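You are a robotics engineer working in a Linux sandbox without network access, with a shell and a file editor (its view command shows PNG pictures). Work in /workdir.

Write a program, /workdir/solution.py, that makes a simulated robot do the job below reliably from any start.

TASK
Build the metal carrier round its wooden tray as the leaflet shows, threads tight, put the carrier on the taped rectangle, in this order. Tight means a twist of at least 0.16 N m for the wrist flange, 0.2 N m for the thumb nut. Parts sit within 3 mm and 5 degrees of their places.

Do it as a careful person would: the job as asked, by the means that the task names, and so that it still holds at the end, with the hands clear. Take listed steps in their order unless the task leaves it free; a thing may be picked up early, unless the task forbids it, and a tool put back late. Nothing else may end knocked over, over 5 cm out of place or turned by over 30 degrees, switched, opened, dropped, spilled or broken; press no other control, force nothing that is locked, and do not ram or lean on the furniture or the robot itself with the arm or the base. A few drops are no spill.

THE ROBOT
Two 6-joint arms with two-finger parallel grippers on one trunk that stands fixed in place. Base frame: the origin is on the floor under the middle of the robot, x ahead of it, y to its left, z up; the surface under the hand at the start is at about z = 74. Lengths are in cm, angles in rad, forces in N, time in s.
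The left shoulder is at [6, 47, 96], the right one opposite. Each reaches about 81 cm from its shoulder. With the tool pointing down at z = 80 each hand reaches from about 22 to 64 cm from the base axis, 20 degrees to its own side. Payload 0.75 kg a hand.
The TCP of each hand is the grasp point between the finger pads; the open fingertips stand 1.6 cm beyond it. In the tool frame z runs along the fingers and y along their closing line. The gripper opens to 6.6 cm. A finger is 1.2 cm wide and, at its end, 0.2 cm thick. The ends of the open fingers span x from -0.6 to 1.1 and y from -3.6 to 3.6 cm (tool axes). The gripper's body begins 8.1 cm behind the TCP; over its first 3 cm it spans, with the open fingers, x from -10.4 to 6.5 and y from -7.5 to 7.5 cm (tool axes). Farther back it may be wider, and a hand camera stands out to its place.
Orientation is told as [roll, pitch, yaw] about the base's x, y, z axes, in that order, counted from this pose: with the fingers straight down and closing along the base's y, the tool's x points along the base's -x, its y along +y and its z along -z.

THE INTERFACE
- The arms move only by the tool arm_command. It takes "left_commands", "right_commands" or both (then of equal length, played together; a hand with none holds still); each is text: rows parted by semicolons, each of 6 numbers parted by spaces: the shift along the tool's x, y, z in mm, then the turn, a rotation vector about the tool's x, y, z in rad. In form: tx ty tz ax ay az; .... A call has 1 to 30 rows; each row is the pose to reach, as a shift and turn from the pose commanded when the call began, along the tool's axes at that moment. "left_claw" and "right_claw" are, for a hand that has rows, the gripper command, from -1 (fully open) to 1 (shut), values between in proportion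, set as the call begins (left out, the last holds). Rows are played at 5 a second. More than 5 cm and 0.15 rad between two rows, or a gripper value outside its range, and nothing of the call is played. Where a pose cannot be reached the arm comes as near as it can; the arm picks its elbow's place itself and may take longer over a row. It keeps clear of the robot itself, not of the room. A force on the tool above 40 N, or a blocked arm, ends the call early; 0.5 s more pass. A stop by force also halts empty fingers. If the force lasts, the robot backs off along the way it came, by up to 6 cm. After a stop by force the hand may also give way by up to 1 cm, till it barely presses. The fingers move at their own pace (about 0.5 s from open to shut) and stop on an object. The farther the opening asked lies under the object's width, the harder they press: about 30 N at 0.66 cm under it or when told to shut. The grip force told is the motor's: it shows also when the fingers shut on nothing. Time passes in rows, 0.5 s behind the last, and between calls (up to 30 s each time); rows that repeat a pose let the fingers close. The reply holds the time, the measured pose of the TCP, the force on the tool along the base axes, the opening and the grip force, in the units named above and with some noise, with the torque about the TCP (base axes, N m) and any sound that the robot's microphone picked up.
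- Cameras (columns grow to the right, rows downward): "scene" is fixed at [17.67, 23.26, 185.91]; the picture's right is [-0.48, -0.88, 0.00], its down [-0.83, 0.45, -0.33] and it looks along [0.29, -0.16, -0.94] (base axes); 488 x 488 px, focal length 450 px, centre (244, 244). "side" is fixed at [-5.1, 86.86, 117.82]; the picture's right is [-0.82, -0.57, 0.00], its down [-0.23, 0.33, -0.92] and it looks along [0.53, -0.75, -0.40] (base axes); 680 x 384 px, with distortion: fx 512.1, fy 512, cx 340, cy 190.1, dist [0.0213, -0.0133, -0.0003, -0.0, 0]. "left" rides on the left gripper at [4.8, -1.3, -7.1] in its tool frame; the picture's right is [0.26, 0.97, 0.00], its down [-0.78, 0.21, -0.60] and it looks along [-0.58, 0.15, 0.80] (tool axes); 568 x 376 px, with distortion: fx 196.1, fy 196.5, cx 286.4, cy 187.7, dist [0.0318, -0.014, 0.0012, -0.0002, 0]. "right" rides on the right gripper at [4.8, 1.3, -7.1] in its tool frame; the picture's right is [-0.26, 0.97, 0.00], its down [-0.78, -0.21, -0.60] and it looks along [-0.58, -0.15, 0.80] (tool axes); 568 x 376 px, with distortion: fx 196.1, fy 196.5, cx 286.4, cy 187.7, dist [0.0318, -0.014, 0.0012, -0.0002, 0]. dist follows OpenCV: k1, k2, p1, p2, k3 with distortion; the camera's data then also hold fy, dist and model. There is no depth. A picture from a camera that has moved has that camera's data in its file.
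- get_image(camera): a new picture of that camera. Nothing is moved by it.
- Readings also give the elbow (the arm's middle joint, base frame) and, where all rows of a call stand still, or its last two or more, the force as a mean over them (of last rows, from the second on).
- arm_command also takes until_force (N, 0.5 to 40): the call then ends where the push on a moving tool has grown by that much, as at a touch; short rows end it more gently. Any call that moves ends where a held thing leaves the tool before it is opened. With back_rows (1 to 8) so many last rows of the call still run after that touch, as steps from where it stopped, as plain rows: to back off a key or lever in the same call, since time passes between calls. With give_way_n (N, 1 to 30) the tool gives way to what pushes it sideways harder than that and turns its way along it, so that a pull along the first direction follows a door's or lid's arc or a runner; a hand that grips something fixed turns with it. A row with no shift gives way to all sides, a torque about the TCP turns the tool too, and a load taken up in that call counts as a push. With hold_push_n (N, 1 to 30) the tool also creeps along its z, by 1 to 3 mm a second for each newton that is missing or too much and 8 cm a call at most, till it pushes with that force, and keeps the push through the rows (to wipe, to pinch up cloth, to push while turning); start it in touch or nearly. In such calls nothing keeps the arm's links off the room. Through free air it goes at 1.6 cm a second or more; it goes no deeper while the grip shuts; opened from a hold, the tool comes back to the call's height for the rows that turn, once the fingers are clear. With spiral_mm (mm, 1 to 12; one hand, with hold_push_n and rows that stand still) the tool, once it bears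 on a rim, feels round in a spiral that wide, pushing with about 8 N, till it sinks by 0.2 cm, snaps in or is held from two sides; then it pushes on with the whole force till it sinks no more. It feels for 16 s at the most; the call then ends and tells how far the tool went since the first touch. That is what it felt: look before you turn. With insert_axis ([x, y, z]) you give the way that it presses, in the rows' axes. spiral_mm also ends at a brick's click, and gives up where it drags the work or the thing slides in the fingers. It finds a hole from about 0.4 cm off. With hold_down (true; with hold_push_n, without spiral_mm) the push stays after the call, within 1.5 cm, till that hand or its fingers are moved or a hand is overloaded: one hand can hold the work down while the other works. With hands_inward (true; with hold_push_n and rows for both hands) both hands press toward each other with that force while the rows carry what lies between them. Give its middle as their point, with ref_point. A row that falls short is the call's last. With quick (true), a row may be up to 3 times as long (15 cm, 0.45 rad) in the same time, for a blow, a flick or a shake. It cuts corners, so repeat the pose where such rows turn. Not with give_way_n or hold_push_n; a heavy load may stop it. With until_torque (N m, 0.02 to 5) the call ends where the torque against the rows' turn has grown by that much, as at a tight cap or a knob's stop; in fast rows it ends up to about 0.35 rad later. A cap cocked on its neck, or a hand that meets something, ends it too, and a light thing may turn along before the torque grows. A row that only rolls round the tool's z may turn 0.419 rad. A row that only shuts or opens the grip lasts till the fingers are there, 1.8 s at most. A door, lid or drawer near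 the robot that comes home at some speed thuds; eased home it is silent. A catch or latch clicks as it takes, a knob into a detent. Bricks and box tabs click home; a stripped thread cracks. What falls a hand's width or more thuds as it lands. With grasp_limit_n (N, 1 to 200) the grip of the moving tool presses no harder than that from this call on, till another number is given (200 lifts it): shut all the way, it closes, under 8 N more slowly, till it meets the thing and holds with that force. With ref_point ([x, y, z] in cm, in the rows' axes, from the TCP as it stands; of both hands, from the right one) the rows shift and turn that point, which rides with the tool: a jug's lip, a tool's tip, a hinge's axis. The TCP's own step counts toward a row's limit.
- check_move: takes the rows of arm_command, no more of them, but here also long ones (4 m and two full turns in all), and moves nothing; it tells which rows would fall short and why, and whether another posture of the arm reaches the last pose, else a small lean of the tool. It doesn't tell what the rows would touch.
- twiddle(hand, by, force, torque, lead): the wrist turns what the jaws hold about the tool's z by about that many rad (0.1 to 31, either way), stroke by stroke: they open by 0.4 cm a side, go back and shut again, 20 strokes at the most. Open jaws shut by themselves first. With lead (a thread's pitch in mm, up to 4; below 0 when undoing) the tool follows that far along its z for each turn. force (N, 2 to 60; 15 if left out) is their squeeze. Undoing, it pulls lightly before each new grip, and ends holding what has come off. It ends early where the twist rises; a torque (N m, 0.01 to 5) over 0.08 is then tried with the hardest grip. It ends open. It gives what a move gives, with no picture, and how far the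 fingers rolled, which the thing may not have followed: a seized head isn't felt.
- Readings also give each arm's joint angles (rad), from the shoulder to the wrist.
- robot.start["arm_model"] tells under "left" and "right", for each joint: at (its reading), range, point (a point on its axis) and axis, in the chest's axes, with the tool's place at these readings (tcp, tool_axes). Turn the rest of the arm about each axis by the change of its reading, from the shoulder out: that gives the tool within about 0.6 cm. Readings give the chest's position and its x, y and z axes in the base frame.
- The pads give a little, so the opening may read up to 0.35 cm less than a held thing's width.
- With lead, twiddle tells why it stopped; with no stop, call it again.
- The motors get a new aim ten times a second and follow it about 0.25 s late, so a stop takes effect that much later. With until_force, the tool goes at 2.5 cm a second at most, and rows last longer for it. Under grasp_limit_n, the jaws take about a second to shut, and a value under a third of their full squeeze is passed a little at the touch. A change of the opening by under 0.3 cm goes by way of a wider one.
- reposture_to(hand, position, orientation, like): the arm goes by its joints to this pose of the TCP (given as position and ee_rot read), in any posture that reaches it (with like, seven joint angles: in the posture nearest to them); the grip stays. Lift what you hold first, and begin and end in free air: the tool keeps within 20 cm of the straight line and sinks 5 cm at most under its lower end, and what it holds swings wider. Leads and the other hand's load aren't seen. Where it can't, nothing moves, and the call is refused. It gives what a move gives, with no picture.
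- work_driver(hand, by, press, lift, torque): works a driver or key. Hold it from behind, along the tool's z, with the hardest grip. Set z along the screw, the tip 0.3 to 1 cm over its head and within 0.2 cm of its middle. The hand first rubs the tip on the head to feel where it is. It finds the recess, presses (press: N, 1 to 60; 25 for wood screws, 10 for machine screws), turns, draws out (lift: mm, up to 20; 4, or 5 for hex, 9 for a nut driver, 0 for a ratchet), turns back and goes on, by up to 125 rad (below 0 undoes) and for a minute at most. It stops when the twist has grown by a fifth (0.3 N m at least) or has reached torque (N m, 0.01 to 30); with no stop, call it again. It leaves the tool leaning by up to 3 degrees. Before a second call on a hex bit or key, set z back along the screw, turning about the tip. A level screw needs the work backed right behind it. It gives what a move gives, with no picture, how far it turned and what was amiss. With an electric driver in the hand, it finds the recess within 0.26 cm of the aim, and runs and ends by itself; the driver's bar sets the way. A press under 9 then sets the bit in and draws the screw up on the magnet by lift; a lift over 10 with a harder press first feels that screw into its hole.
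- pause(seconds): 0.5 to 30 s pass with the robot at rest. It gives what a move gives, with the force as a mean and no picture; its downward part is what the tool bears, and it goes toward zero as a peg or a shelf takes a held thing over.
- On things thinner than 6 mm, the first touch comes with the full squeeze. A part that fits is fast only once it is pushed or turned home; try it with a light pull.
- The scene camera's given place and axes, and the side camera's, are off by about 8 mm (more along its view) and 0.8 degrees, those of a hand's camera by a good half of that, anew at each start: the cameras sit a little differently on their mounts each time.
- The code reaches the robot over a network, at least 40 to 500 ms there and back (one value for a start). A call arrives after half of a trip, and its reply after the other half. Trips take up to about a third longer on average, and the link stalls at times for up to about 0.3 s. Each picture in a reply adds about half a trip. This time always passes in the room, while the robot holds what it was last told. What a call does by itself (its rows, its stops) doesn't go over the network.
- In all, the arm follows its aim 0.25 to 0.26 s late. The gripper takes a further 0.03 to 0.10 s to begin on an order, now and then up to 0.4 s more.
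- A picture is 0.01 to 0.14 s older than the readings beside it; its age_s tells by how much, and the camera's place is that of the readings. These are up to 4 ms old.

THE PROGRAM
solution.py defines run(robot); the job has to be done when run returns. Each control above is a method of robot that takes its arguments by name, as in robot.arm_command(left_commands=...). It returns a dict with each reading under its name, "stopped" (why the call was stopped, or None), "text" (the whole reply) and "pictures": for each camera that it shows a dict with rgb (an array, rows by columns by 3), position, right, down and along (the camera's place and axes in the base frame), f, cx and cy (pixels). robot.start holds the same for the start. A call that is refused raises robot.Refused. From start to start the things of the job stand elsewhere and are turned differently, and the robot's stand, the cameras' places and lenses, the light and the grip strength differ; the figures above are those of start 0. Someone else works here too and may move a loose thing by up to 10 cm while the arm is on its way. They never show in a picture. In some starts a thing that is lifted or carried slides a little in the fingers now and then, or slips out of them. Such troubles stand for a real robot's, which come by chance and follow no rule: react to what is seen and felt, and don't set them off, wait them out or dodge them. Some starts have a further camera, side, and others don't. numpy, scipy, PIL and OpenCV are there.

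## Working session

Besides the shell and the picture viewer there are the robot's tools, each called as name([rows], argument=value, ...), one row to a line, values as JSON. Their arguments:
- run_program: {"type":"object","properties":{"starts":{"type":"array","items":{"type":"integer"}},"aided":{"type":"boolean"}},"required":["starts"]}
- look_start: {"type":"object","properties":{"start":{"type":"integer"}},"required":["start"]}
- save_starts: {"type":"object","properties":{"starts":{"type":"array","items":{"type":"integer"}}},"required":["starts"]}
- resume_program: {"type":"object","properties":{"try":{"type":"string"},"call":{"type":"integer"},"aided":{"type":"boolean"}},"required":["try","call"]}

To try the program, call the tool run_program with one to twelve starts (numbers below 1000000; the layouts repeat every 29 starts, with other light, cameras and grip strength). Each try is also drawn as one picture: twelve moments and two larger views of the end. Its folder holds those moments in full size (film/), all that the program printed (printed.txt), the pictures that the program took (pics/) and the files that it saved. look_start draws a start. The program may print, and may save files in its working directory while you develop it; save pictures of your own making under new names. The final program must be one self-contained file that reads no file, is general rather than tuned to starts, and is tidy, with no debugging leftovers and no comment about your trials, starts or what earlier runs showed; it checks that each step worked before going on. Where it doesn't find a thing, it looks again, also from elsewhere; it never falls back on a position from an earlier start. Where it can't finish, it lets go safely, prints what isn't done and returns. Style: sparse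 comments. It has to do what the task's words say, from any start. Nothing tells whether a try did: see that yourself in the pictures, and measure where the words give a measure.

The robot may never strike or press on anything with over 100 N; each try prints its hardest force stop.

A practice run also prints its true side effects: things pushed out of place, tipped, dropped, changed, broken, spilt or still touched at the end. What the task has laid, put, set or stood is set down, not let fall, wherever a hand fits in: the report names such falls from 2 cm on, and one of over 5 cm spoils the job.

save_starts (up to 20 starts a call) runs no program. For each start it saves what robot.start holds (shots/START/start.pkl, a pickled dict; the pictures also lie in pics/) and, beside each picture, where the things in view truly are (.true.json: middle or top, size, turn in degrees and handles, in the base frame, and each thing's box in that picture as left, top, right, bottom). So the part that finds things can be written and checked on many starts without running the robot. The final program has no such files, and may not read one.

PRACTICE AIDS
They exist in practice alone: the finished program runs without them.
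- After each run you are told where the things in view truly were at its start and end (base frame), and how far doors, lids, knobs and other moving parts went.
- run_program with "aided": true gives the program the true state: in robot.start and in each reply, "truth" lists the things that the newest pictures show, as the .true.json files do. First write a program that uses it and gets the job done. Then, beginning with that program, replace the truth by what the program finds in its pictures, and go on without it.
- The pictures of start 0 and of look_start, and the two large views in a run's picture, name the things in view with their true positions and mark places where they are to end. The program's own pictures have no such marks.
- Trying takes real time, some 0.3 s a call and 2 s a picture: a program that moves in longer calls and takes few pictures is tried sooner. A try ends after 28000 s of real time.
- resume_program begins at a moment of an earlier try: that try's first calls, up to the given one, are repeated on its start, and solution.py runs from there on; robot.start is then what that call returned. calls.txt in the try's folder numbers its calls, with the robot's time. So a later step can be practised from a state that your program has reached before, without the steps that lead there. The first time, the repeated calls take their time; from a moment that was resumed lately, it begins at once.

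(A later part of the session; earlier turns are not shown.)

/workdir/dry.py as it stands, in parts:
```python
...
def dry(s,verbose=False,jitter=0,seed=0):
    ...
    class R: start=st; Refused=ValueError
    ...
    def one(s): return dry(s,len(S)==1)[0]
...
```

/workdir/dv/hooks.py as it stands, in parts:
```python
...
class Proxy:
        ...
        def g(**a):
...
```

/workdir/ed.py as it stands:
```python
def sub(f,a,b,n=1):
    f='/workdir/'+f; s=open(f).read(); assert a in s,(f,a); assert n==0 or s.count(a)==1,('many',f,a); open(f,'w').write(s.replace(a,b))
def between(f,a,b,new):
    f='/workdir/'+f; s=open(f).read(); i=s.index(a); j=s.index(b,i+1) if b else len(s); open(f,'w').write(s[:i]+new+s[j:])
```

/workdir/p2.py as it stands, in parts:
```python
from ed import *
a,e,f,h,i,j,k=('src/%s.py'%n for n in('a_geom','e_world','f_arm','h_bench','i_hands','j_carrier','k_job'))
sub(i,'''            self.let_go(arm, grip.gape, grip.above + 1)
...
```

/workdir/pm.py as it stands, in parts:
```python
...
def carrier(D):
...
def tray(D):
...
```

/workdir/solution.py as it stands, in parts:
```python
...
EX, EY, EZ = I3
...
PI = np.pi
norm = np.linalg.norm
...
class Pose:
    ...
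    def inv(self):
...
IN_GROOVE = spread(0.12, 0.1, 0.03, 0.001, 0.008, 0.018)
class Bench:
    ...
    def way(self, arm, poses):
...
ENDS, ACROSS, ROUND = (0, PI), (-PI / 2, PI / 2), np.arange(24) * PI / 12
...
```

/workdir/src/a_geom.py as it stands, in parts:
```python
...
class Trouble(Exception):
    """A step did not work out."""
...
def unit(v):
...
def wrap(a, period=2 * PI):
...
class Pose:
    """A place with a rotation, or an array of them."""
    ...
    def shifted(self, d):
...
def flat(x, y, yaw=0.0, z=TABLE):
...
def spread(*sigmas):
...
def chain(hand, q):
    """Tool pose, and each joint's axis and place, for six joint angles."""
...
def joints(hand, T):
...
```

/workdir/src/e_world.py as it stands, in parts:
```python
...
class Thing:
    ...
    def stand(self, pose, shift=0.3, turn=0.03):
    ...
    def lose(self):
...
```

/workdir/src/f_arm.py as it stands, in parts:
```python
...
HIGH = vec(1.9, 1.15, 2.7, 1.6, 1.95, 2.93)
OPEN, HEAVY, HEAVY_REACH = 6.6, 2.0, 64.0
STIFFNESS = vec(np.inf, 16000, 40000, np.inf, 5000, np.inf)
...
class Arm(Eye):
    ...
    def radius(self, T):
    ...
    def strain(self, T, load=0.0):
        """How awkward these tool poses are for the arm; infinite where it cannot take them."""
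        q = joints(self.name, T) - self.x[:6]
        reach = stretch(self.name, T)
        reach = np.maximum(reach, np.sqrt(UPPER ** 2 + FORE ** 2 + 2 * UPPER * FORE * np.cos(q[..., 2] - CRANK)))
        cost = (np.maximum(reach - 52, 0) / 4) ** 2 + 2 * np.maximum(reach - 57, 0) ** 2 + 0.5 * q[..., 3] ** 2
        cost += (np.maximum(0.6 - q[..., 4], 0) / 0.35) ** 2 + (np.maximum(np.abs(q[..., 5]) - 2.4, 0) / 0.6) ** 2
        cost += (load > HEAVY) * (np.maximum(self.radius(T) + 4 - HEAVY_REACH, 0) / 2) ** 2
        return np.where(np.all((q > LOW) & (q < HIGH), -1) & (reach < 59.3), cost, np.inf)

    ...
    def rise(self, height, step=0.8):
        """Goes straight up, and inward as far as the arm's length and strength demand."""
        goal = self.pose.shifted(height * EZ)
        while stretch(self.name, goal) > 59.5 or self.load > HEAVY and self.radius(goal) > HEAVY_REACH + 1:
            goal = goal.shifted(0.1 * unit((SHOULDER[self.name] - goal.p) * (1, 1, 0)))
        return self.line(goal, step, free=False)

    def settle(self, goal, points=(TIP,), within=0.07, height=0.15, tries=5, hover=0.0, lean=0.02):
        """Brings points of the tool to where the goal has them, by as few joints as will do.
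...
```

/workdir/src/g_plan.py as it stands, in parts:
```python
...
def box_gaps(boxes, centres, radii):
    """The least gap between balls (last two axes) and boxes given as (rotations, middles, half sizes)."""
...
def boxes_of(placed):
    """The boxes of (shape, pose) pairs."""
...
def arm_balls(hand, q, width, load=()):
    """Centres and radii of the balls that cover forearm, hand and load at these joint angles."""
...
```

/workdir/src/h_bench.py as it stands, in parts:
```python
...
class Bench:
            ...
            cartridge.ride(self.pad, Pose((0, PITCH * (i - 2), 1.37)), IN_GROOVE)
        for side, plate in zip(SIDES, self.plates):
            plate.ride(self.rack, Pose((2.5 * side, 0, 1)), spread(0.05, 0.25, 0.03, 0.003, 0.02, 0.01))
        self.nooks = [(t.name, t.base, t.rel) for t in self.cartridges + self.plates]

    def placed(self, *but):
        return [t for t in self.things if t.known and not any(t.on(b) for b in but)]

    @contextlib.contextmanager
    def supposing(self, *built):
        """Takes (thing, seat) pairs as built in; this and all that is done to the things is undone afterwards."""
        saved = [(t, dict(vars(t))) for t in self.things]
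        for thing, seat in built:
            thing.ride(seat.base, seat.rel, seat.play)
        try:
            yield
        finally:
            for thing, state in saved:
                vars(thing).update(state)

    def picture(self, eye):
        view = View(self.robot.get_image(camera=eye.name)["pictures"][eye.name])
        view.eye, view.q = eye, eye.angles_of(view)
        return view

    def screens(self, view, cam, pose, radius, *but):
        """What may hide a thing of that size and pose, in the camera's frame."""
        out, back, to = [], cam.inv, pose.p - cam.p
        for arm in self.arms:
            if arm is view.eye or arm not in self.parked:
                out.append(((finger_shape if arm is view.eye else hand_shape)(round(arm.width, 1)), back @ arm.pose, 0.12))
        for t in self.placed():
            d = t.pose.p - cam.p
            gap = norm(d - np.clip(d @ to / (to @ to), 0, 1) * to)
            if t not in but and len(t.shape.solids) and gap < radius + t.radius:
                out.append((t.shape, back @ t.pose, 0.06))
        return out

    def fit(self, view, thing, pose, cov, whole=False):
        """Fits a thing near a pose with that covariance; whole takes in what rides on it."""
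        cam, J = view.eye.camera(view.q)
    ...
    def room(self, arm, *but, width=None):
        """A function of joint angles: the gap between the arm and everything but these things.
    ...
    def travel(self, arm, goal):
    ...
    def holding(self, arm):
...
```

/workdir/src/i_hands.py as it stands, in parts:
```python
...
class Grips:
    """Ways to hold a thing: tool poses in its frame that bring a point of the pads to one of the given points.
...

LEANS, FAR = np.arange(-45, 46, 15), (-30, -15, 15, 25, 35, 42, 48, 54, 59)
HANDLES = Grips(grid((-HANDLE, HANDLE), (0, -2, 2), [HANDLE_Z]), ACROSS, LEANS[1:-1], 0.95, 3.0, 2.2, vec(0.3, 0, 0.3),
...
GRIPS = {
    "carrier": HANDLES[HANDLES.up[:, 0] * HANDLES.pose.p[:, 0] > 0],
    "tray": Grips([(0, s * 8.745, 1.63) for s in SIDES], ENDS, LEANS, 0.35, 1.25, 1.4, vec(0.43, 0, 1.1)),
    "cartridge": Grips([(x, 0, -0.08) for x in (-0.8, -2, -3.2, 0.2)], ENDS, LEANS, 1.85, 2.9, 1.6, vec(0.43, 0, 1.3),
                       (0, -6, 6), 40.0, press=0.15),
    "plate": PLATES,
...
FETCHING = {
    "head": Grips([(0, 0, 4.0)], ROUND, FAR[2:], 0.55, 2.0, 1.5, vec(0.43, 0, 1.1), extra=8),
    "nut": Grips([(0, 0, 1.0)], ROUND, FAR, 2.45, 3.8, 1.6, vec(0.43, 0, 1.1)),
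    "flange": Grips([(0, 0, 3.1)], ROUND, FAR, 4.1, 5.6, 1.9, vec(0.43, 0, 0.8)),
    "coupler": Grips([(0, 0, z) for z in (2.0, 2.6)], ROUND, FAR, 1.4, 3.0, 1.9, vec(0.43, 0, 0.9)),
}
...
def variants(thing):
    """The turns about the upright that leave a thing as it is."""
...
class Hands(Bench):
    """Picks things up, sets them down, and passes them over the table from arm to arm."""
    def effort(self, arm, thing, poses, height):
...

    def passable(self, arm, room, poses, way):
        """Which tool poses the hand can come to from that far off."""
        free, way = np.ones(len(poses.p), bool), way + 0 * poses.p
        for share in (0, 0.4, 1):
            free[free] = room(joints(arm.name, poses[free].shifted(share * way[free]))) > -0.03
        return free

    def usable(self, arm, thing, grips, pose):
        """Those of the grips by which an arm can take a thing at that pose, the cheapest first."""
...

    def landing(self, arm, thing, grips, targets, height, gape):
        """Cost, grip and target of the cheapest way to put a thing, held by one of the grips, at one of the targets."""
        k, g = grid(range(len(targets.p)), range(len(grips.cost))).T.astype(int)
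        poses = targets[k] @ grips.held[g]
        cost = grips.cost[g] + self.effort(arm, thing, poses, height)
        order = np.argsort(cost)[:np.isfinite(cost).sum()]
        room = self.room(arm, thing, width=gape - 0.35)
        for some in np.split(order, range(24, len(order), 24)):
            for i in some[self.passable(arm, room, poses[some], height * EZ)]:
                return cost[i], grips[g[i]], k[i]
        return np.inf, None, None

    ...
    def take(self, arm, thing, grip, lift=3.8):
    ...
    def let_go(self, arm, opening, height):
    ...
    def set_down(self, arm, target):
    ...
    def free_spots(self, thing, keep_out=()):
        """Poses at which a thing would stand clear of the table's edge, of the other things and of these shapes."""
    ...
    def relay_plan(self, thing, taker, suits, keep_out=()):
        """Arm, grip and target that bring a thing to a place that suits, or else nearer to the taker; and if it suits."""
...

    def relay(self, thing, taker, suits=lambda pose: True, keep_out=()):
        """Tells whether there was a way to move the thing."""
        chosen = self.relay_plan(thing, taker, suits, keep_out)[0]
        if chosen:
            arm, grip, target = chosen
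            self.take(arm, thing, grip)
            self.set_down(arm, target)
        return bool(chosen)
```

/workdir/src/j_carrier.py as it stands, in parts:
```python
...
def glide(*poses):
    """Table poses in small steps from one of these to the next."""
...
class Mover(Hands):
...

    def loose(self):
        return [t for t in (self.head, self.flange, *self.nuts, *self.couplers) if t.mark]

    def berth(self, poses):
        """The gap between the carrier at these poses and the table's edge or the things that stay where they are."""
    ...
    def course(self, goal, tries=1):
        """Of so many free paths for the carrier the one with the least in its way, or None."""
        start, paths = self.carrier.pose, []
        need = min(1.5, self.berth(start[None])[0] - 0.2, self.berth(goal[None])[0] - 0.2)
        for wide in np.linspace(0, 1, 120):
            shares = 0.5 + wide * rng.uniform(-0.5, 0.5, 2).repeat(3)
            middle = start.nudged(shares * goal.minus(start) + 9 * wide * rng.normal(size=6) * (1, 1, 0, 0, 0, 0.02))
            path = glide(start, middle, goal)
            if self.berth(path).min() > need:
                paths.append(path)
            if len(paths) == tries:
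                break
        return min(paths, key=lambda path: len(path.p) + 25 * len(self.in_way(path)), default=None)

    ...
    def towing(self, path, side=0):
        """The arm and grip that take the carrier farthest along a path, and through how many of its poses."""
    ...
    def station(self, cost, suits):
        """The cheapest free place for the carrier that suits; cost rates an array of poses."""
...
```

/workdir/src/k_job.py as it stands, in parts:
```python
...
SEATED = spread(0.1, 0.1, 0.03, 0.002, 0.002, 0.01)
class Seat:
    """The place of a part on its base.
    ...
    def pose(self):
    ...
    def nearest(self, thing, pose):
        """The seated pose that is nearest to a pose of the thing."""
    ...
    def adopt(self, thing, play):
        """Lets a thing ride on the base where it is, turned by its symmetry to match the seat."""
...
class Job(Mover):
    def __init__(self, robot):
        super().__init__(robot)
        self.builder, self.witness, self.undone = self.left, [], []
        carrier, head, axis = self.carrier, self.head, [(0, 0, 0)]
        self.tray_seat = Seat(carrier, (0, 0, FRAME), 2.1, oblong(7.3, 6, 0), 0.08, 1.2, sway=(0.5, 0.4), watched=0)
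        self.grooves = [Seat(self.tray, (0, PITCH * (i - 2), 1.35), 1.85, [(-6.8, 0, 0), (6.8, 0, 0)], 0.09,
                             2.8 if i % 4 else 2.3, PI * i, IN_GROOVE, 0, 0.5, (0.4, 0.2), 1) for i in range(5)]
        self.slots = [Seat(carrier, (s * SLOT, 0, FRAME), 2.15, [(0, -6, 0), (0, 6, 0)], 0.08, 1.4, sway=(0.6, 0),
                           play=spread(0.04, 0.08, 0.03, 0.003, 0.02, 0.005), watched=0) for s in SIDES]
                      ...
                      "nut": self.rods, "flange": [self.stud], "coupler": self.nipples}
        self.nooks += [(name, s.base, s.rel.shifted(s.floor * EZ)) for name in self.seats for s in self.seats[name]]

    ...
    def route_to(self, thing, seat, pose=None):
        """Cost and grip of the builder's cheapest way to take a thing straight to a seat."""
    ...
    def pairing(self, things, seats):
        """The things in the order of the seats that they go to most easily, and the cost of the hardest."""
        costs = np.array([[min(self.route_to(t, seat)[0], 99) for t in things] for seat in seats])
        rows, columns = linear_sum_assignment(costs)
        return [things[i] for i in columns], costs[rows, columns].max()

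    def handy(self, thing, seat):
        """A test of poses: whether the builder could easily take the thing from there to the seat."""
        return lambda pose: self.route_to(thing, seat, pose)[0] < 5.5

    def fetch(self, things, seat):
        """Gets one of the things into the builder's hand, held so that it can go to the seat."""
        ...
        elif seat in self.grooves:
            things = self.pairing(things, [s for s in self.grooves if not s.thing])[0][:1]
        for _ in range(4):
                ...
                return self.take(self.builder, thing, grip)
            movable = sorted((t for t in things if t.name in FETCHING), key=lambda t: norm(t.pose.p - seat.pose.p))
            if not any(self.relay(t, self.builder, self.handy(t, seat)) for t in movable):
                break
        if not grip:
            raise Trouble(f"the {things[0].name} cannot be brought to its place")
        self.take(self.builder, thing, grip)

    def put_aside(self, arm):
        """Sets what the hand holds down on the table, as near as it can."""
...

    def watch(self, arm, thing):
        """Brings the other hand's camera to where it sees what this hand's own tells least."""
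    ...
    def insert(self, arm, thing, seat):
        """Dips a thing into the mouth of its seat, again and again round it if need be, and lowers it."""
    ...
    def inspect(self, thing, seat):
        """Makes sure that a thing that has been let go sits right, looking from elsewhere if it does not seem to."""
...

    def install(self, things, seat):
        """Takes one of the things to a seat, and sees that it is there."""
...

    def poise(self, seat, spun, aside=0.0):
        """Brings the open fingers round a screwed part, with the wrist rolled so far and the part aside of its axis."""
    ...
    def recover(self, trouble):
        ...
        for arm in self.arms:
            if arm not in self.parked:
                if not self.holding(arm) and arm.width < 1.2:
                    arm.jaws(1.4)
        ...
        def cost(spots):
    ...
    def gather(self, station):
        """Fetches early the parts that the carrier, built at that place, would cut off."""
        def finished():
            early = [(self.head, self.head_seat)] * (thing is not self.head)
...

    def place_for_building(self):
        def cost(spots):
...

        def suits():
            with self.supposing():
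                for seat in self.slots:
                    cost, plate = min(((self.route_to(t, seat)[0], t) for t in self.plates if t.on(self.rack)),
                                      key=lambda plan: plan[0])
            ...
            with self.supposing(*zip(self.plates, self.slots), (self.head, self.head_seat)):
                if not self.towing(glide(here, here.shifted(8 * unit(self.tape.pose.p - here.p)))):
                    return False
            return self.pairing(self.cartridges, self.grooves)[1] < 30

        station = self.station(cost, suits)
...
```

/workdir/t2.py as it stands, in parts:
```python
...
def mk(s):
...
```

```bash
cd /workdir && cat > t4.py <<'E'
from dry import *
f=Hands.relay_plan
def rp(self,thing,taker,suits,keep_out=()):
    r=f(self,thing,taker,suits,keep_out)
    u=[len(self.usable(a,thing,k[thing.name],thing.pose).cost) for a in self.arms for k in (GRIPS,FETCHING)]
    print('  plan',thing.name,thing.pose.p[:2].round(0),u,r[1],r[0] and (r[0][0].name,round(np.degrees(np.arcsin(r[0][1].held.R[2,0]))),r[0][2].p[:2].round(0)),'built' if self.plates[0].base is self.carrier else '',len(keep_out))
    return r
Hands.relay_plan=rp
for s in map(int,sys.argv[1:]): dry(s)
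E
python t4.py 26 2 2>&1 | cut -c1-150 & python t4.py 6 2>&1 | sed -e 's/L:cart[^ ]* //g' | cut -c1-400 > o6.txt; wait; cat o6.txt
```

```text
  plan head [ 52. -45.] [0, 0, 13, 105] True ('right', 0, array([34., -6.])) built 0
  plan nut [66.  7.] [0, 0, 0, 0] False None built 0
  plan nut [66.  7.] [0, 0, 0, 0] False None  11
  plan nut [ 23. -26.] [0, 0, 4, 45] True ('right', 15, array([26., -2.])) built 0
  plan coupler [63. 29.] [0, 111, 0, 0] True ('left', 25, array([50., 24.])) built 0
  plan coupler [26.  3.] [0, 0, 0, 0] False None built 0
  plan coupler [26.  3.] [22, 108, 23, 85] True ('left', 0, array([26., 24.]))  11
  plan head [ 52. -45.] [0, 0, 13, 105] True ('right', 0, array([34., -6.])) built 0
  plan nut [66.  7.] [0, 0, 0, 0] False None built 0
  plan nut [66.  7.] [0, 0, 0, 0] False None  1
  plan nut [ 23. -26.] [0, 0, 4, 45] True ('right', 15, array([26., -0.])) built 0
  plan coupler [63. 29.] [0, 111, 0, 0] True ('left', 25, array([50., 24.])) built 0
  plan head [ 52. -45.] [0, 0, 13, 105] True ('right', 0, array([34., -6.])) built 0
  plan nut [66.  7.] [0, 0, 0, 0] False None built 0
  plan nut [ 23. -26.] [0, 0, 4, 45] True ('right', 15, array([26., -0.])) built 0
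  plan nut [66.  7.] [0, 0, 0, 0] False None built 0
26 cpu 9 t 486 maxs 57.5 | L:tray/30(1) | L:coup(0) R:carr/15(1) | S2(36,13,-133) L:cart(0) L:cart(0) L:cart/-15(0) L:cart(0) L:cart(0) | L:plat(1) L:
  plan head [ 62. -37.] [0, 0, 8, 63] True ('right', 15, array([37., -4.])) built 0
  plan flange [65. 16.] [0, 17, 0, 0] True ('left', 35, array([37.,  4.])) built 0
  plan nut [ 49. -22.] [0, 0, 22, 112] True ('right', -15, array([31.,  0.])) built 0
  plan coupler [64. -2.] [0, 0, 0, 0] False None built 0
  plan coupler [64. -2.] [0, 0, 0, 0] False None  12
  plan nut [31.  7.] [22, 94, 0, 45] True ('left', 0, array([39., 58.]))  12
  plan head [ 62. -37.] [0, 0, 8, 63] True ('right', 15, array([35., -2.])) built 0
  plan flange [65. 16.] [0, 17, 0, 0] True ('left', 35, array([35.,  4.])) built 0
  plan nut [ 49. -22.] [0, 0, 22, 112] True ('right', -15, array([33.,  2.])) built 0
  plan coupler [64. -2.] [0, 0, 0, 0] False None built 0
  plan coupler [64. -2.] [0, 0, 0, 0] False None  1
  plan head [ 62. -37.] [0, 0, 8, 63] True ('right', 15, array([35., -2.])) built 0
  plan nut [ 49. -22.] [0, 0, 22, 112] True ('right', -15, array([33.,  2.])) built 0
  plan flange [65. 16.] [0, 17, 0, 0] True ('left', 35, array([35.,  4.])) built 0
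  plan coupler [64. -2.] [0, 0, 0, 0] False None built 0
2 cpu 13 t 601 maxs 58.4 | L:tray/15(0) | L:nut(0) L:carr/-15(1) | S2(41,23,-97) L:cart(0) L:cart(0) L:cart/-15(0) L:cart/-15(0) L:cart(0) | L:plat(1)
  plan head [ 54. -44.] [0, 0, 14, 98] False ('right', 0, array([40., -6.])) built 0
  plan head [ 54. -44.] [0, 0, 14, 98] False ('right', 0, array([ 26., -26.]))  13
  plan head [ 26. -26.] [0, 0, 12, 87] False ('right', 0, array([40., -6.])) built 0
  plan head [ 26. -26.] [0, 0, 12, 73] False ('right', 0, array([ 28., -32.]))  13
  plan head [ 28. -33.] [0, 0, 13, 95] False ('right', -15, array([40., -6.])) built 0
  plan head [ 28. -33.] [0, 0, 13, 87] False ('right', 15, array([ 26., -26.]))  13
  plan flange [52. 10.] [0, 2, 0, 0] True ('left', 42, array([50., 20.])) built 0
  plan nut [25.  3.] [0, 0, 0, 0] False None built 0
  plan nut [25.  3.] [17, 48, 17, 32] True ('left', 0, array([26., 20.]))  13
  plan nut [ 34. -32.] [0, 0, 22, 113] False ('right', 0, array([ 26., -10.])) built 0
  plan nut [ 34. -32.] [0, 0, 22, 90] False ('right', 35, array([56., -4.]))  13
  plan nut [56. -5.] [0, 0, 0, 20] False ('right', 35, array([ 26., -10.])) built 0
  plan nut [56. -5.] [0, 0, 0, 14] False ('right', 35, array([ 32., -26.]))  13
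  plan nut [ 32. -27.] [0, 0, 22, 110] False ('right', 0, array([ 26., -10.])) built 0
  plan nut [ 32. -27.] [0, 0, 22, 62] False ('right', -30, array([56., -4.]))  13
  plan coupler [ 59. -12.] [0, 0, 0, 80] False ('right', -30, array([ 26., -10.])) built 0
  plan coupler [ 59. -12.] [0, 0, 0, 70] False ('right', -30, array([ 32., -26.]))  13
  plan coupler [ 32. -27.] [0, 0, 22, 157] False ('right', 0, array([ 26., -10.])) built 0
  plan coupler [ 32. -27.] [0, 0, 20, 130] False ('right', 25, array([ 56., -10.]))  13
  plan coupler [ 56. -11.] [0, 0, 0, 102] False ('right', 25, array([ 26., -10.])) built 0
  plan coupler [ 56. -11.] [0, 0, 0, 83] False ('right', 25, array([ 32., -26.]))  13
  plan coupler [29. -7.] [6, 6, 5, 50] True ('left', -30, array([48., 22.])) built 0
  plan coupler [29. -7.] [22, 81, 23, 125] True ('left', -15, array([48., 18.]))  13
  plan head [ 26. -27.] [0, 0, 12, 87] False ('right', 0, array([ 34., -12.])) built 0
  plan head [ 26. -27.] [0, 0, 12, 87] False ('right', 0, array([ 34., -12.]))  1
  plan head [ 34. -13.] [4, 7, 14, 76] True ('left', 45, array([40., 46.])) built 0
  plan flange [52. 10.] [0, 2, 0, 0] True ('left', 42, array([50., 24.])) built 0
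  plan nut [56. -5.] [0, 0, 0, 20] True ('right', 35, array([26., -6.])) built 0
  plan coupler [ 32. -26.] [0, 0, 22, 157] True ('right', 0, array([26., -6.])) built 0
  plan coupler [48. 18.] [0, 32, 0, 0] True ('left', 15, array([48., 22.])) built 0
  plan head [ 34. -13.] [4, 7, 14, 76] True ('left', 45, array([40., 46.])) built 0
  plan nut [56. -5.] [0, 0, 0, 20] True ('right', 35, array([26., -6.])) built 0
  plan flange [52. 10.] [0, 2, 0, 0] True ('left', 42, array([50., 24.])) built 0
  plan coupler [48. 18.] [0, 26, 0, 0] True ('left', 15, array([48., 22.])) built 0
  plan coupler [ 32. -26.] [0, 0, 22, 157] True ('right', 0, array([26., -6.])) built 0
6 cpu 31 t 1017 maxs 58.5 | L:tray/30(2) | R:head(0) R:head(0) R:head/15(0) L:nut(0) R:nut/35(1) R:nut/35(1) R:nut/-30(1) R:coup/-30(1) R:coup/25(0) R:coup/25(1) L:coup/-15(0) L:carr(1) R:head(0) | S2(35,9,33) | L:plat/-15(1) L:plat/30(2) | L:head/45(9) L:head(0) | L:nut(0) R:nut/35(1) L:nut(2) | L:flan/42(3) L:flan(0) | L:coup/15(0) L:coup(0) R:coup(0) L:coup(2) | R:carr/30(3) |
```

```bash
cd /workdir && cat > t5.py <<'E'
from t2 import *
for s in (5,13):
    B=mk(s); arm=B.left; c=B.cartridges[4]
    u=B.usable(arm,c,GRIPS['cartridge'],c.pose)
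    print(s,c.pose.p,[(np.round(g.pose(g.pad),1)[0],round(np.degrees(g.pose.yaw)),round(np.degrees(np.arcsin(g.held.R[2,0]))),round(np.degrees(g.skew)),round(float(g.cost),1)) for g in u])
    for p in B.plates: print('  plate',np.round(c.pose.inv(p.pose.p),1),round(np.degrees(wrap(p.pose.yaw-c.pose.yaw,PI))))
for s,name,at in ((26,'nut',(66,7)),(2,'coupler',(64,-2)),(20,'coupler',(60,0))):
    B=mk(s); t=min([t for t in B.loose() if t.name==name],key=lambda t:norm(t.pose.p[:2]-at)); print(s,t.pose.p)
    B.tray.lose(); B.carrier.lose()
    for arm in B.arms:
        G=FETCHING[name]; c=B.effort(arm,t,t.pose@G.pose,G.above+1); ok=np.isfinite(c)
        gaps=B.room(arm,t,width=G.gape)(joints(arm.name,t.pose@G.pose[ok]))
        print('  ',arm.name,round(float(arm.radius(t.pose)),1),[(round(np.degrees(np.arcsin(R[2,0]))),round(float(x),0),round(float(g),2)) for R,x,g in zip(G.held.R[ok],c[ok],gaps)][:14])
E
python t5.py
```

```text
5 [52.104 47.791 75.37 ] [(np.float64(-3.2), 180, -30, 0, 0.7), (np.float64(-3.2), 3, 30, 6, 4.9)]
  plate [ 1.7  7.6 -0.4] -74
  plate [ 0.3 12.4 -0.4] -74
13 [47.233 36.098 75.37 ] [(np.float64(-3.2), 180, -30, 0, 0.8), (np.float64(-3.2), 3, 30, 6, 4.9), (np.float64(-3.2), -177, -30, -6, 4.9), (np.float64(-3.2), -174, -45, -6, 5.7), (np.float64(-2.0), -174, -45, -6, 5.8)]
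  plate [ 2.2  7.1 -0.4] -86
  plate [ 1.8 12.1 -0.4] -86
26 [65.8  7.3 74. ]
   left 71.8 [(48, 2.0, -3.64), (54, 3.0, -4.02), (48, 2.0, -0.55)]
   right 80.8 []
2 [63.7 -1.8 74. ]
   left 75.6 []
   right 73.3 [(54, 3.0, -0.27)]
20 [59.6  6.1 74. ]
   left 67.4 [(-30, 5.0, 0.11), (-30, 2.0, 0.03), (-30, 2.0, 0.12), (-30, 7.0, 0.4), (35, 4.0, -0.42), (42, 2.0, -0.78), (48, 1.0, -1.12), (54, 1.0, -1.48), (59, 1.0, -2.24), (35, 1.0, -0.42), (42, 1.0, -0.78), (48, 1.0, -1.12), (54, 2.0, -1.48), (35, 2.0, -0.42)]
   right 75.4 []
```

```bash
cd /workdir && cat > t5.py <<'E'
from t2 import *
for s,name,at in ((26,'nut',(66,7)),(2,'coupler',(64,-2)),(20,'coupler',(60,0))):
    B=mk(s); t=min([t for t in B.loose() if t.name==name],key=lambda t:norm(t.pose.p[:2]-at)); print(s,t.pose.p,[(u.name,u.pose.p[:2].round(0).tolist()) for u in B.things if u.mark and norm(u.pose.p-t.pose.p)<30])
    B.tray.lose()
    for arm in B.arms:
        g0=FETCHING[name]
        G=Grips([(0,0,2.6 if name=='coupler' else 1.0)],np.arange(48)*PI/24,(-40,-35,-30,30,35,40,44,48,51,54,57),g0.width,g0.gape,g0.above,g0.pad)
        c=B.effort(arm,t,t.pose@G.pose,G.above+1); ok=np.isfinite(c); out=[]
        for g,x in zip(G[ok],c[ok]):
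            cen,rad=arm_balls(arm.name,joints(arm.name,t.pose@g.pose),G.gape)
            gs={u.name:float(box_gaps(boxes_of([(u.shape,u.pose)]),cen,rad)) for u in B.placed(t) if len(u.shape.boxes)}; gs['table']=float((cen[:,2]-rad).min()-74)
            w=min(gs,key=gs.get); out.append((round(gs[w],2),w,round(np.degrees(np.arcsin(g.held.R[2,0]))),round(np.degrees(g.pose.yaw)),round(float(x)),round(gs['table'],2)))
        print('  ',arm.name,round(float(arm.radius(t.pose)),1),sorted(out)[::-1][:8])
E
python t5.py
```

```text
26 [65.8  7.3 74. ] [('leaflet', [74.0, -4.0]), ('carrier', [47.0, -6.0]), ('rack', [52.0, 34.0]), ('flange', [56.0, 20.0]), ('nut', [66.0, 7.0]), ('coupler', [63.0, 29.0])]
   left 71.8 [(-0.55, 'flange', 48, -105, 2, -0.04), (-0.58, 'flange', 44, -105, 3, 0.61), (-0.86, 'table', 51, -105, 3, -0.86), (-1.06, 'carrier', 48, -98, 2, -0.04), (-1.48, 'carrier', 51, -98, 2, -0.86), (-1.74, 'carrier', 54, -98, 3, -1.67), (-2.49, 'table', 57, -98, 3, -2.49), (-3.49, 'flange', 57, -128, 3, -2.49)]
   right 80.8 []
2 [63.7 -1.8 74. ] [('leaflet', [78.0, 2.0]), ('carrier', [49.0, 1.0]), ('flange', [65.0, 16.0]), ('nut', [49.0, -22.0]), ('coupler', [64.0, -2.0])]
   left 75.6 []
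   right 73.3 [(-2.37, 'carrier', 54, 120, 3, -0.27), (-2.64, 'carrier', 54, 112, 3, -0.27)]
20 [59.6  6.1 74. ] [('leaflet', [78.0, -4.0]), ('carrier', [44.0, -3.0]), ('tray', [40.0, 24.0]), ('flange', [62.0, 11.0]), ('coupler', [62.0, 26.0]), ('coupler', [60.0, 6.0])]
   left 67.4 [(0.84, 'flange', -35, -38, 4, 2.03), (0.64, 'flange', -30, -45, 7, 2.03), (0.58, 'flange', -35, -45, 2, 2.03), (0.51, 'flange', -30, -52, 4, 2.03), (0.49, 'flange', -30, -98, 9, 2.03), (0.44, 'flange', -35, -105, 7, 2.03), (0.42, 'flange', -30, -60, 3, 2.03), (0.42, 'flange', -35, -53, 1, 2.03)]
   right 75.4 []
```

```bash
cd /workdir && cat > p3.py <<'E'
from ed import *
a,e,f,h,i,j,k=('src/%s.py'%n for n in('a_geom','e_world','f_arm','h_bench','i_hands','j_carrier','k_job'))
sub(f,'''(np.maximum(self.radius(T) + 4 - HEAVY_REACH, 0) / 2) ** 2''','''(np.maximum(self.radius(T) + 3 - HEAVY_REACH, 0) / 1.5) ** 2''')
sub(f,'6.6, 2.0, 64.0','6.6, 2.0, 65.0')
sub(f,'self.radius(goal) > HEAVY_REACH + 1:','self.radius(goal) > HEAVY_REACH:')
sub(i,'(-30, -15, 15, 25, 35, 42, 48, 54, 59)','(15, 25, 35, 41, 45, 48, 53, -15, -30, -40, -48, -55)')
sub(i,'FAR[2:]','FAR[:7]')
sub(j,'''    def loose(self):
        return [t for t in (self.head, self.flange, *self.nuts, *self.couplers) if t.mark]

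''','')
sub(h,'''    @contextlib.contextmanager''','''    def loose(self):
        return [t for t in (self.head, self.flange, *self.nuts, *self.couplers) if t.mark]

    @contextlib.contextmanager''')
sub(i,'''    def passable(self, arm, room, poses, way):''','''    def passable(self, arm, room, poses, way, gap=-0.03):''')
sub(i,'''share * way[free]))) > -0.03''','''share * way[free]))) > gap''')
sub(i,'''targets, height, gape):''','''targets, height, gape, gap=-0.03):''')
sub(i,'''poses[some], height * EZ)]''','''poses[some], height * EZ, gap)]''')
between(i,'''    def relay(self''',None,'''    def graspable(self, thing):
        return any(self.usable(arm, thing, kind[thing.name], thing.pose).cost.size
                   for arm in self.arms for kind in (GRIPS, FETCHING))

    def carry(self, thing, arm, grip, target):
        self.take(arm, thing, grip)
        self.set_down(arm, target)

    def make_way(self, thing, taker, keep_out):
        """Moves another loose thing that keeps both hands from this one."""
        def frees(pose):
            with self.supposing():
                other.stand(pose)
                return self.graspable(thing)

        for other in self.loose():
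            if other is not thing and frees(flat(999, 0)):
                plan, good = self.relay_plan(other, taker, frees, keep_out)
                if good:
                    return self.carry(other, *plan)

    def relay(self, thing, taker, suits=lambda pose: True, keep_out=(), anyhow=True):
        """Tells whether the thing was moved."""
        if anyhow and not self.graspable(thing):
            self.make_way(thing, taker, keep_out)
        plan, good = self.relay_plan(thing, taker, suits, keep_out)
        if good or plan and anyhow:
            self.carry(thing, *plan)
            return True
        return False
''')
sub(k,'''        self.nooks += [''','''        self.nests = {"cartridge": [Seat(self.pad, t.home.p, 0.75, ends, 0.15, 2.8, yaw, IN_GROOVE, 0, 0.5)
                                    for t in self.cartridges for yaw in ENDS],
                      "plate": [Seat(self.rack, t.home.p, 1.75, feet, 0.08, 1.4, sway=(0.6, 0), watched=0) for t in self.plates]}
        self.nooks += [''')
sub(k,'''        carrier, head, axis = self.carrier, self.head, [(0, 0, 0)]
''','''        carrier, head = self.carrier, self.head
        axis, ends, feet = [(0, 0, 0)], [(-6.8, 0, 0), (6.8, 0, 0)], [(0, -6, 0), (0, 6, 0)]
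''')
sub(k,'''1.85, [(-6.8, 0, 0), (6.8, 0, 0)], 0.09,''','''1.85, ends, 0.09,''')
sub(k,'''2.15, [(0, -6, 0), (0, 6, 0)], 0.08''','''2.15, feet, 0.08''')
sub(k,'''        costs = np.array([[min(self.route_to(t, seat)[0], 99) for t in things] for seat in seats])
        rows, columns = linear_sum_assignment(costs)
        return [things[i] for i in columns], costs[rows, columns].max()''','''        costs = np.array([[min(self.route_to(t, seat)[0], 99 - 5 * i) for t in things] for i, seat in enumerate(seats)])
        return [things[i] for i in linear_sum_assignment(costs)[1]]''')
sub(k,'''        """The things in the order of the seats that they go to most easily, and the cost of the hardest."""''','''        """The things in the order of the seats that they go to most easily."""''')
sub(k,'''if not s.thing])[0][:1]''','''if not s.thing])[:1]''')
sub(k,'''pose)[0] < 5.5

''','''pose)[0] < 6

    def free_nests(self, thing):
        """The empty places of a thing's holder, those farthest from the side plates first."""
        others = [t.pose.p for t in self.placed(thing) if t.name == thing.name]
        nests = [nest for nest in self.nests.get(thing.name, ()) if all(norm(p - nest.pose.p) > 1.5 for p in others)]
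        return sorted(nests, key=lambda nest: -norm(nest.pose.p - self.rack.pose.p))

    def regrip(self, thing, seat):
        """Moves a thing within its holder to where it can be taken better; tells whether it could."""
        for nest in self.free_nests(thing):
            grip = self.route_to(thing, nest)[1]
            if grip and self.route_to(thing, seat, nest.pose)[1]:
                self.take(self.builder, thing, grip)
                self.lodge(thing, nest)
                return True
        return False

''')
between(k,'''            movable = sorted(''','''        if not grip:''','''            nearest = sorted(things, key=lambda t: norm(t.pose.p - seat.pose.p))
            if not any(self.relay(t, self.builder, self.handy(t, seat)) if t.name in FETCHING else self.regrip(t, seat)
                       for t in nearest):
                break
''')
between(k,'''    def put_aside(''','''    def watch(''','''    def target(self, arm, targets, height, gape):
        """That of the targets to which the hand gets what it holds best, or None."""
        thing, grip = self.holding(arm), copy.copy(arm.grip)
        grip.held = thing.rel.inv
        for gap in (-0.03, -0.6):
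            k = self.landing(arm, thing, grip[None], targets, height, gape, gap)[2]
            if k is not None:
                return targets[k]
        return None

    def put_aside(self, arm):
        """Puts what the hand holds back into its holder, or on the table near by."""
        thing = self.holding(arm)
        for nest in self.free_nests(thing):
            if self.target(arm, nest.pose @ variants(thing), nest.mouth + 1.5, nest.gape):
                return self.lodge(thing, nest)
        if thing.name not in self.nests:
            spots = self.free_spots(thing)
            spots = spots[np.argsort(norm(spots.p - thing.pose.p, axis=1))[:400]][:, None] @ variants(thing)
            target = self.target(arm, Pose(spots.p.reshape(-1, 3), spots.R.reshape(-1, 3, 3)), 2.5, arm.grip.gape)
            if target:
                return self.set_down(arm, target)
        raise Trouble(f"there is no place to put the {thing.name} down")

    def bring(self, arm, thing, seat):
        target = self.target(arm, seat.pose @ variants(thing), seat.mouth + 1.5, seat.gape)
        if not target:
            self.put_aside(arm)
            raise Trouble(f"the {thing.name} has to be taken anew")
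        self.travel(arm, (target @ thing.rel.inv).shifted((seat.mouth + 2.3) * EZ))

''')
between(k,'''    def install(''','''    def poise(''','''    def lodge(self, thing, seat):
        """Puts the thing that the builder holds into a seat, and sees that it is there."""
        arm, self.witness = self.builder, []
        self.bring(arm, thing, seat)
        self.insert(arm, thing, seat)
        if thing in self.plates:
            arm.settle(seat.nearest(thing, thing.pose) @ thing.rel.inv, within=0.08, height=0.5, lean=0.03)
        seat.adopt(thing, 4 * SEATED + seat.play + spread(0, 0, 0.3 * seat.floor, 0, 0, 0))
        self.let_go(arm, seat.gape, arm.grip.above + 1)
        if seat in self.nipples and not arm.snapped:
            raise Trouble("the coupler has come unlatched")
        self.inspect(thing, seat)
        thing.home, thing.play = seat.rel.shifted(seat.floor * bool(seat.twist) * EZ), seat.play

    def install(self, things, seat):
        if self.holding(self.builder) not in things:
            self.fetch(things, seat)
        thing = self.holding(self.builder)
        self.lodge(thing, seat)
        seat.thing = thing

''')
between(k,'''        def finished():''','''    def place_for_building''','''        @contextlib.contextmanager
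        def finished():
            with self.supposing(*zip(self.plates, self.slots), *[(self.head, self.head_seat)] * (thing is not self.head)):
                for other in self.loose():
                    if other is not thing:
                        other.lose()
                self.carrier.stand(station)
                yield self.seats[thing.name]

        def handy(pose):
            with finished() as seats:
                return all(self.handy(thing, seat)(pose) for seat in seats)

        def later():
            with finished() as seats:
                return self.relay_plan(thing, self.builder, self.handy(thing, seats[0]))

        swept = self.swept(self.course(station, 12) or station[None])
        for thing in self.loose():
            for _ in range(3):
                plan, good = (None, True) if handy(thing.pose) else later()
                if good or not self.relay(thing, self.builder, handy, swept, not plan):
                    break

''')
sub(k,'''                if not self.towing(glide(here, here.shifted(8 * unit(self.tape.pose.p - here.p)))):
                    return False
            return self.pairing(self.cartridges, self.grooves)[1] < 30
''','''                return self.towing(glide(here, here.shifted(8 * unit(self.tape.pose.p - here.p))))
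''')
sub(k,'''        def suits():
''','''        def suits():
            if not all(any(self.route_to(t, seat)[1] for t in self.cartridges) for seat in self.grooves):
                return False
''')
sub(k,'''            if arm not in self.parked:
''','''            if arm not in self.parked:
''')
E
python p3.py; grep -n "__len__\|__bool__" src/*.py; python dry.py 2 5 13 15 19 20 26 6 9 24 2>&1 | sed -e 's/L:cart[^ ]* L:cart[^ ]* L:cart[^ ]* L:cart[^ ]* //g' | cut -c1-520
```

```text
2 cpu 10 t 706 maxs 58.4 | L:tray/15(0) | L:nut(0) L:carr/-15(1) | S2(41,23,-97) L:cart(0) | L:plat(1) L:plat/15(2) | R:head/15(0) L:head/-15(0) | L:nut(0) R:nut/-15(0) L:nut(0) | L:flan/35(2) L:flan(0) | L:coup(0) R:coup/53(5) L:coup(0) | R:carr(1) |
5 cpu 9 t 740 maxs 58.8 | L:tray/45(1) | L:flan(0) L:nut/-15(0) L:carr/-30(2) | S2(46,24,-113) L:cart(0) | L:plat(1) L:plats-12e2(8) | R:head/-15(1) L:head/15(0) | L:nut(0) R:nut/-15(0) L:nut(0) | L:flan(0) | L:coup/25(1) L:coup(0) L:coup/-30(10) L:coup(0) | R:carr(2) |
13 cpu 10 t 756 maxs 58.3 | L:tray/30(1) | L:flan/-30(1) R:carr(1) | S2(40,14,42) L:cart/30(1) L:cart(0) | L:plat(1) L:plat/-15(2) | R:head(0) L:head/30(2) | R:nut(0) L:nut(1) R:nut(0) L:nut(1) | L:flan(0) | L:coup/25(1) L:coup(0) L:coup/-48(3) L:coup(0) | R:carr/30(2) |
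15 cpu 26 t 852 maxs 58.8 | R:flan/15(0) R:nut/-30(1) R:carr/-15(1) | L:tray/-45(2) | L:flan(0) L:nut(0) R:carr/15(1) | S2(40,7,-139) L:cart(0) | L:plat/-15(1) L:plat/-30(2) | R:head/-15(0) R:head/30(2) L:head/41(18) L:head(0) | L:nut(0) R:nut/15(0) L:nut/-40(2) L:nut(0) | L:flan(0) | L:coup(1) L:coup/-48(4) L:coup(0) | R:carr/30(2) |
19 cpu 20 t 923 maxs 58.3 | L:flan/-15(0) L:nut/35(1) R:nut/-30(1) R:coup/-30(1) R:carr/15(1) | L:tray/30(1) | L:coup/-30(1) R:carr/15(1) | S2(40,7,50) L:cart(0) | L:plat/-15s12e2(9) L:plat/-15s24e2(14) | R:head/35(16) L:head/48(22) L:head/15(0) | L:nut(0) R:nut/45(2) L:nut(0) | L:flan(0) | L:coup/15(0) L:coup(0) R:coup/-40(1) L:coup(0) | R:carr/30(2) |
20 cpu 11 t 629 maxs 56.6 | L:tray/15(0) | L:nut(0) R:carr(1) | S2(41,18,-117) L:cart(0) | L:plat/-15(1) L:plat/30(2) | R:head/-45(23) L:head/-15(1) | L:nut(0) R:nut/-15(0) L:nut(0) | L:flan/35(1) L:flan(0) | L:coup/25(0) L:coup(0) !the coupler cannot be brought to its place FAIL the couplers Trouble('the coupler cannot be brought to its place')
26 cpu 9 t 690 maxs 57.5 | L:tray/30(1) | L:coup(0) R:carr/15(1) | S2(36,13,-133) L:cart(0) | L:plat(1) L:plat(1) | R:head(0) L:head/-30(1) | L:nut/-48(4) L:nut(0) R:nut/15(0) L:nut(0) | L:flan(2) | L:coup(0) L:coup/25(0) L:coup(0) | R:carr/30(2) |
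6 cpu 18 t 742 maxs 58.3 | L:tray/30(2) | L:nut(0) L:coup/-15(0) L:carr(1) | S2(35,9,33) L:cart(0) | L:plat/-15(1) L:plat/30(2) | R:head(0) L:head/45(7) | L:nut(0) R:nut(0) L:nut(2) | L:flan/-55(4) L:flan(0) | L:coup/15(0) L:coup(0) R:coup/-30(1) L:coup(2) | R:carr/30(3) |
9 cpu 19 t 781 maxs 59.0 | L:tray/-45(2) | L:nut/15(0) R:carr(1) | S2(44,13,-134) L:cart(0) | L:plat/-15(1) L:plat/-30(4) | R:head/-15(1) L:head/-45(6) | L:nut(0) R:nut(0) L:nut/-15(0) L:nut(0) | L:flan/-40(2) L:flan(0) | L:coup/-55(4) L:coup(0) R:coup/41(2) L:coup/-15(0) L:coup(0) | R:carr/30(2) |
24 cpu 16 t 729 maxs 58.0 | L:tray/30(2) | L:nut/-15(0) R:carr/15(1) | S2(39,13,-133) L:cart(0) | L:plat/-15(1) L:plat/45(4) | R:head/15(1) L:head/30(1) | L:nut(0) R:nut/-15(0) L:nut(1) | R:flan/-40(2) L:flan(1) | L:coup/-40(2) L:coup(0) L:coup/-40(2) L:coup(0) | R:carr/30(3) |
```

```bash
cd /workdir && cat > p4.py <<'E'
from ed import *
a,e,f,h,i,j,k=('src/%s.py'%n for n in('a_geom','e_world','f_arm','h_bench','i_hands','j_carrier','k_job'))
sub(k,'''            with self.supposing(*zip(self.plates, self.slots), *[(self.head, self.head_seat)] * (thing is not self.head)):
''','''            names = list(self.seats)
            earlier = [zip([t for t in self.things if t.name == name], self.seats[name])
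                       for name in names[names.index("plate"):names.index(thing.name)]]
            with self.supposing(*itertools.chain(*earlier)):
''')
E
python p4.py; (time python dry.py) 2>&1 | sed -e 's/L:cart[^ ]* //g' > dry_all.txt; grep -v "R:carr[^ ]* |$\|L:carr[^ ]* |$" dry_all.txt | cut -c1-420; cut -c1-24 dry_all.txt | tr '\n' ';' ; grep -o "[LR]:[a-z]*[^ ]*([0-9][0-9])" dry_all.txt | tr '\n' ' '
```

```text
19 cpu 8 t 180 maxs 55.0 | L:flan/-15(0) L:nut/35(1) R:nut/-30(1) R:coup/-30(1) R:carr/15(1) | L:tray/30(1) | !the carrier has no free way FAIL room for building Trouble('the carrier has no free way')
20 cpu 10 t 629 maxs 58.2 | L:tray/15(0) | L:nut(0) R:carr(1) | S2(41,18,-117) | L:plat/-15(1) L:plat/30(2) | R:head/-45(23) L:head/-15(1) | L:nut(0) R:nut/-15(0) L:nut(0) | L:flan/35(1) L:flan(0) | L:coup/25(0) L:coup(0) !the coupler cannot be brought to its place FAIL the couplers Trouble('the coupler cannot be brought to its place')

real	3m26.288s
user	6m30.267s
sys	0m3.239s
1 cpu 10 t 696 maxs 58.4;0 cpu 13 t 709 maxs 57.9;2 cpu 9 t 708 maxs 57.7 ;3 cpu 9 t 725 maxs 58.4 ;4 cpu 11 t 695 maxs 57.9;5 cpu 9 t 735 maxs 58.8 ;7 cpu 10 t 696 maxs 57.2;6 cpu 19 t 739 maxs 58.6;8 cpu 14 t 700 maxs 57.5;10 cpu 17 t 771 maxs 58.;9 cpu 24 t 821 maxs 58.2;12 cpu 13 t 722 maxs 58.;11 cpu 16 t 725 maxs 59.;13 cpu 11 t 759 maxs 58.;14 cpu 12 t 685 maxs 57.;16 cpu 14 t 733 maxs 58.;15 cpu 24 t 860 maxs 58.;17 cpu 12 t 748 maxs 58.;18 cpu 11 t 696 maxs 58.;19 cpu 8 t 180 maxs 55.0;20 cpu 10 t 629 maxs 58.;22 cpu 11 t 719 maxs 57.;21 cpu 21 t 815 maxs 58.;23 cpu 14 t 743 maxs 58.;24 cpu 14 t 732 maxs 57.;25 cpu 11 t 627 maxs 58.;26 cpu 11 t 692 maxs 57.;27 cpu 14 t 713 maxs 57.;28 cpu 14 t 735 maxs 56.;;real	3m26.288s;user	6m30.267s;sys	0m3.239s;L:plat/-30s-18e2(11) L:coup/-30(10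) L:head/-45(25) L:head/41(18) R:head/-45(23) L:plat/30s-12e2(10) L:head/-45(12) L:plats-18e2(10) L:plat/-15s29e2(15) 
```

```bash
cd /workdir && python - <<'E'
from ed import *
sub('src/j_carrier.py','''            if self.berth(path).min() > need:''','''            if self.berth(path).min() > need - wide:''')
E
python t4.py 20 2>&1 | cut -c1-150 | tail -22; python dry.py 19 | cut -c1-100
```

```text
  plan head [ 72. -29.] [0, 0, 1, 20] True ('right', -45, array([35., -4.])) built 0
  plan flange [62. 11.] [0, 24, 0, 0] True ('left', 35, array([51., 34.])) built 0
  plan nut [ 55. -31.] [0, 0, 22, 138] True ('right', -15, array([31.,  2.])) built 0
  plan coupler [62. 26.] [0, 84, 0, 0] True ('left', 25, array([55., 30.])) built 0
  plan coupler [60.  6.] [0, 10, 0, 0] True ('left', -40, array([55., 30.])) built 0
  plan nut [28.  7.] [22, 85, 23, 54] True ('left', 0, array([31., 32.]))  12
  plan head [ 72. -29.] [0, 0, 1, 20] True ('right', -45, array([35., -4.])) built 0
  plan flange [62. 11.] [0, 24, 0, 0] True ('left', 35, array([51., 34.])) built 0
  plan nut [ 55. -31.] [0, 0, 22, 138] True ('right', -15, array([31.,  2.])) built 0
  plan coupler [62. 26.] [0, 84, 0, 0] True ('left', 25, array([55., 30.])) built 0
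  plan coupler [60.  6.] [0, 10, 0, 0] True ('left', -40, array([55., 30.])) built 0
  plan head [ 72. -29.] [0, 0, 1, 20] True ('right', -45, array([35., -4.])) built 0
  plan nut [ 55. -31.] [0, 0, 22, 138] True ('right', -15, array([31.,  2.])) built 0
  plan flange [62. 11.] [0, 24, 0, 0] True ('left', 35, array([51., 34.])) built 0
  plan coupler [62. 26.] [0, 84, 0, 0] True ('left', 25, array([55., 30.])) built 0
  plan coupler [60.  6.] [0, 0, 0, 0] False None built 0
20 cpu 7 t 631 maxs 58.2 | L:tray/15(0) | L:nut(0) R:carr(1) | S2(41,18,-117) L:cart(0) L:cart(0) L:cart/-15(0) L:cart(0) L:cart(0) | L:plat/-15(1) L:
19 cpu 12 t 891 maxs 58.3 | L:flan/-15(0) L:nut/35(1) R:nut/-30(1) R:coup/-30(1) R:carr/15(1) | L:tr
```

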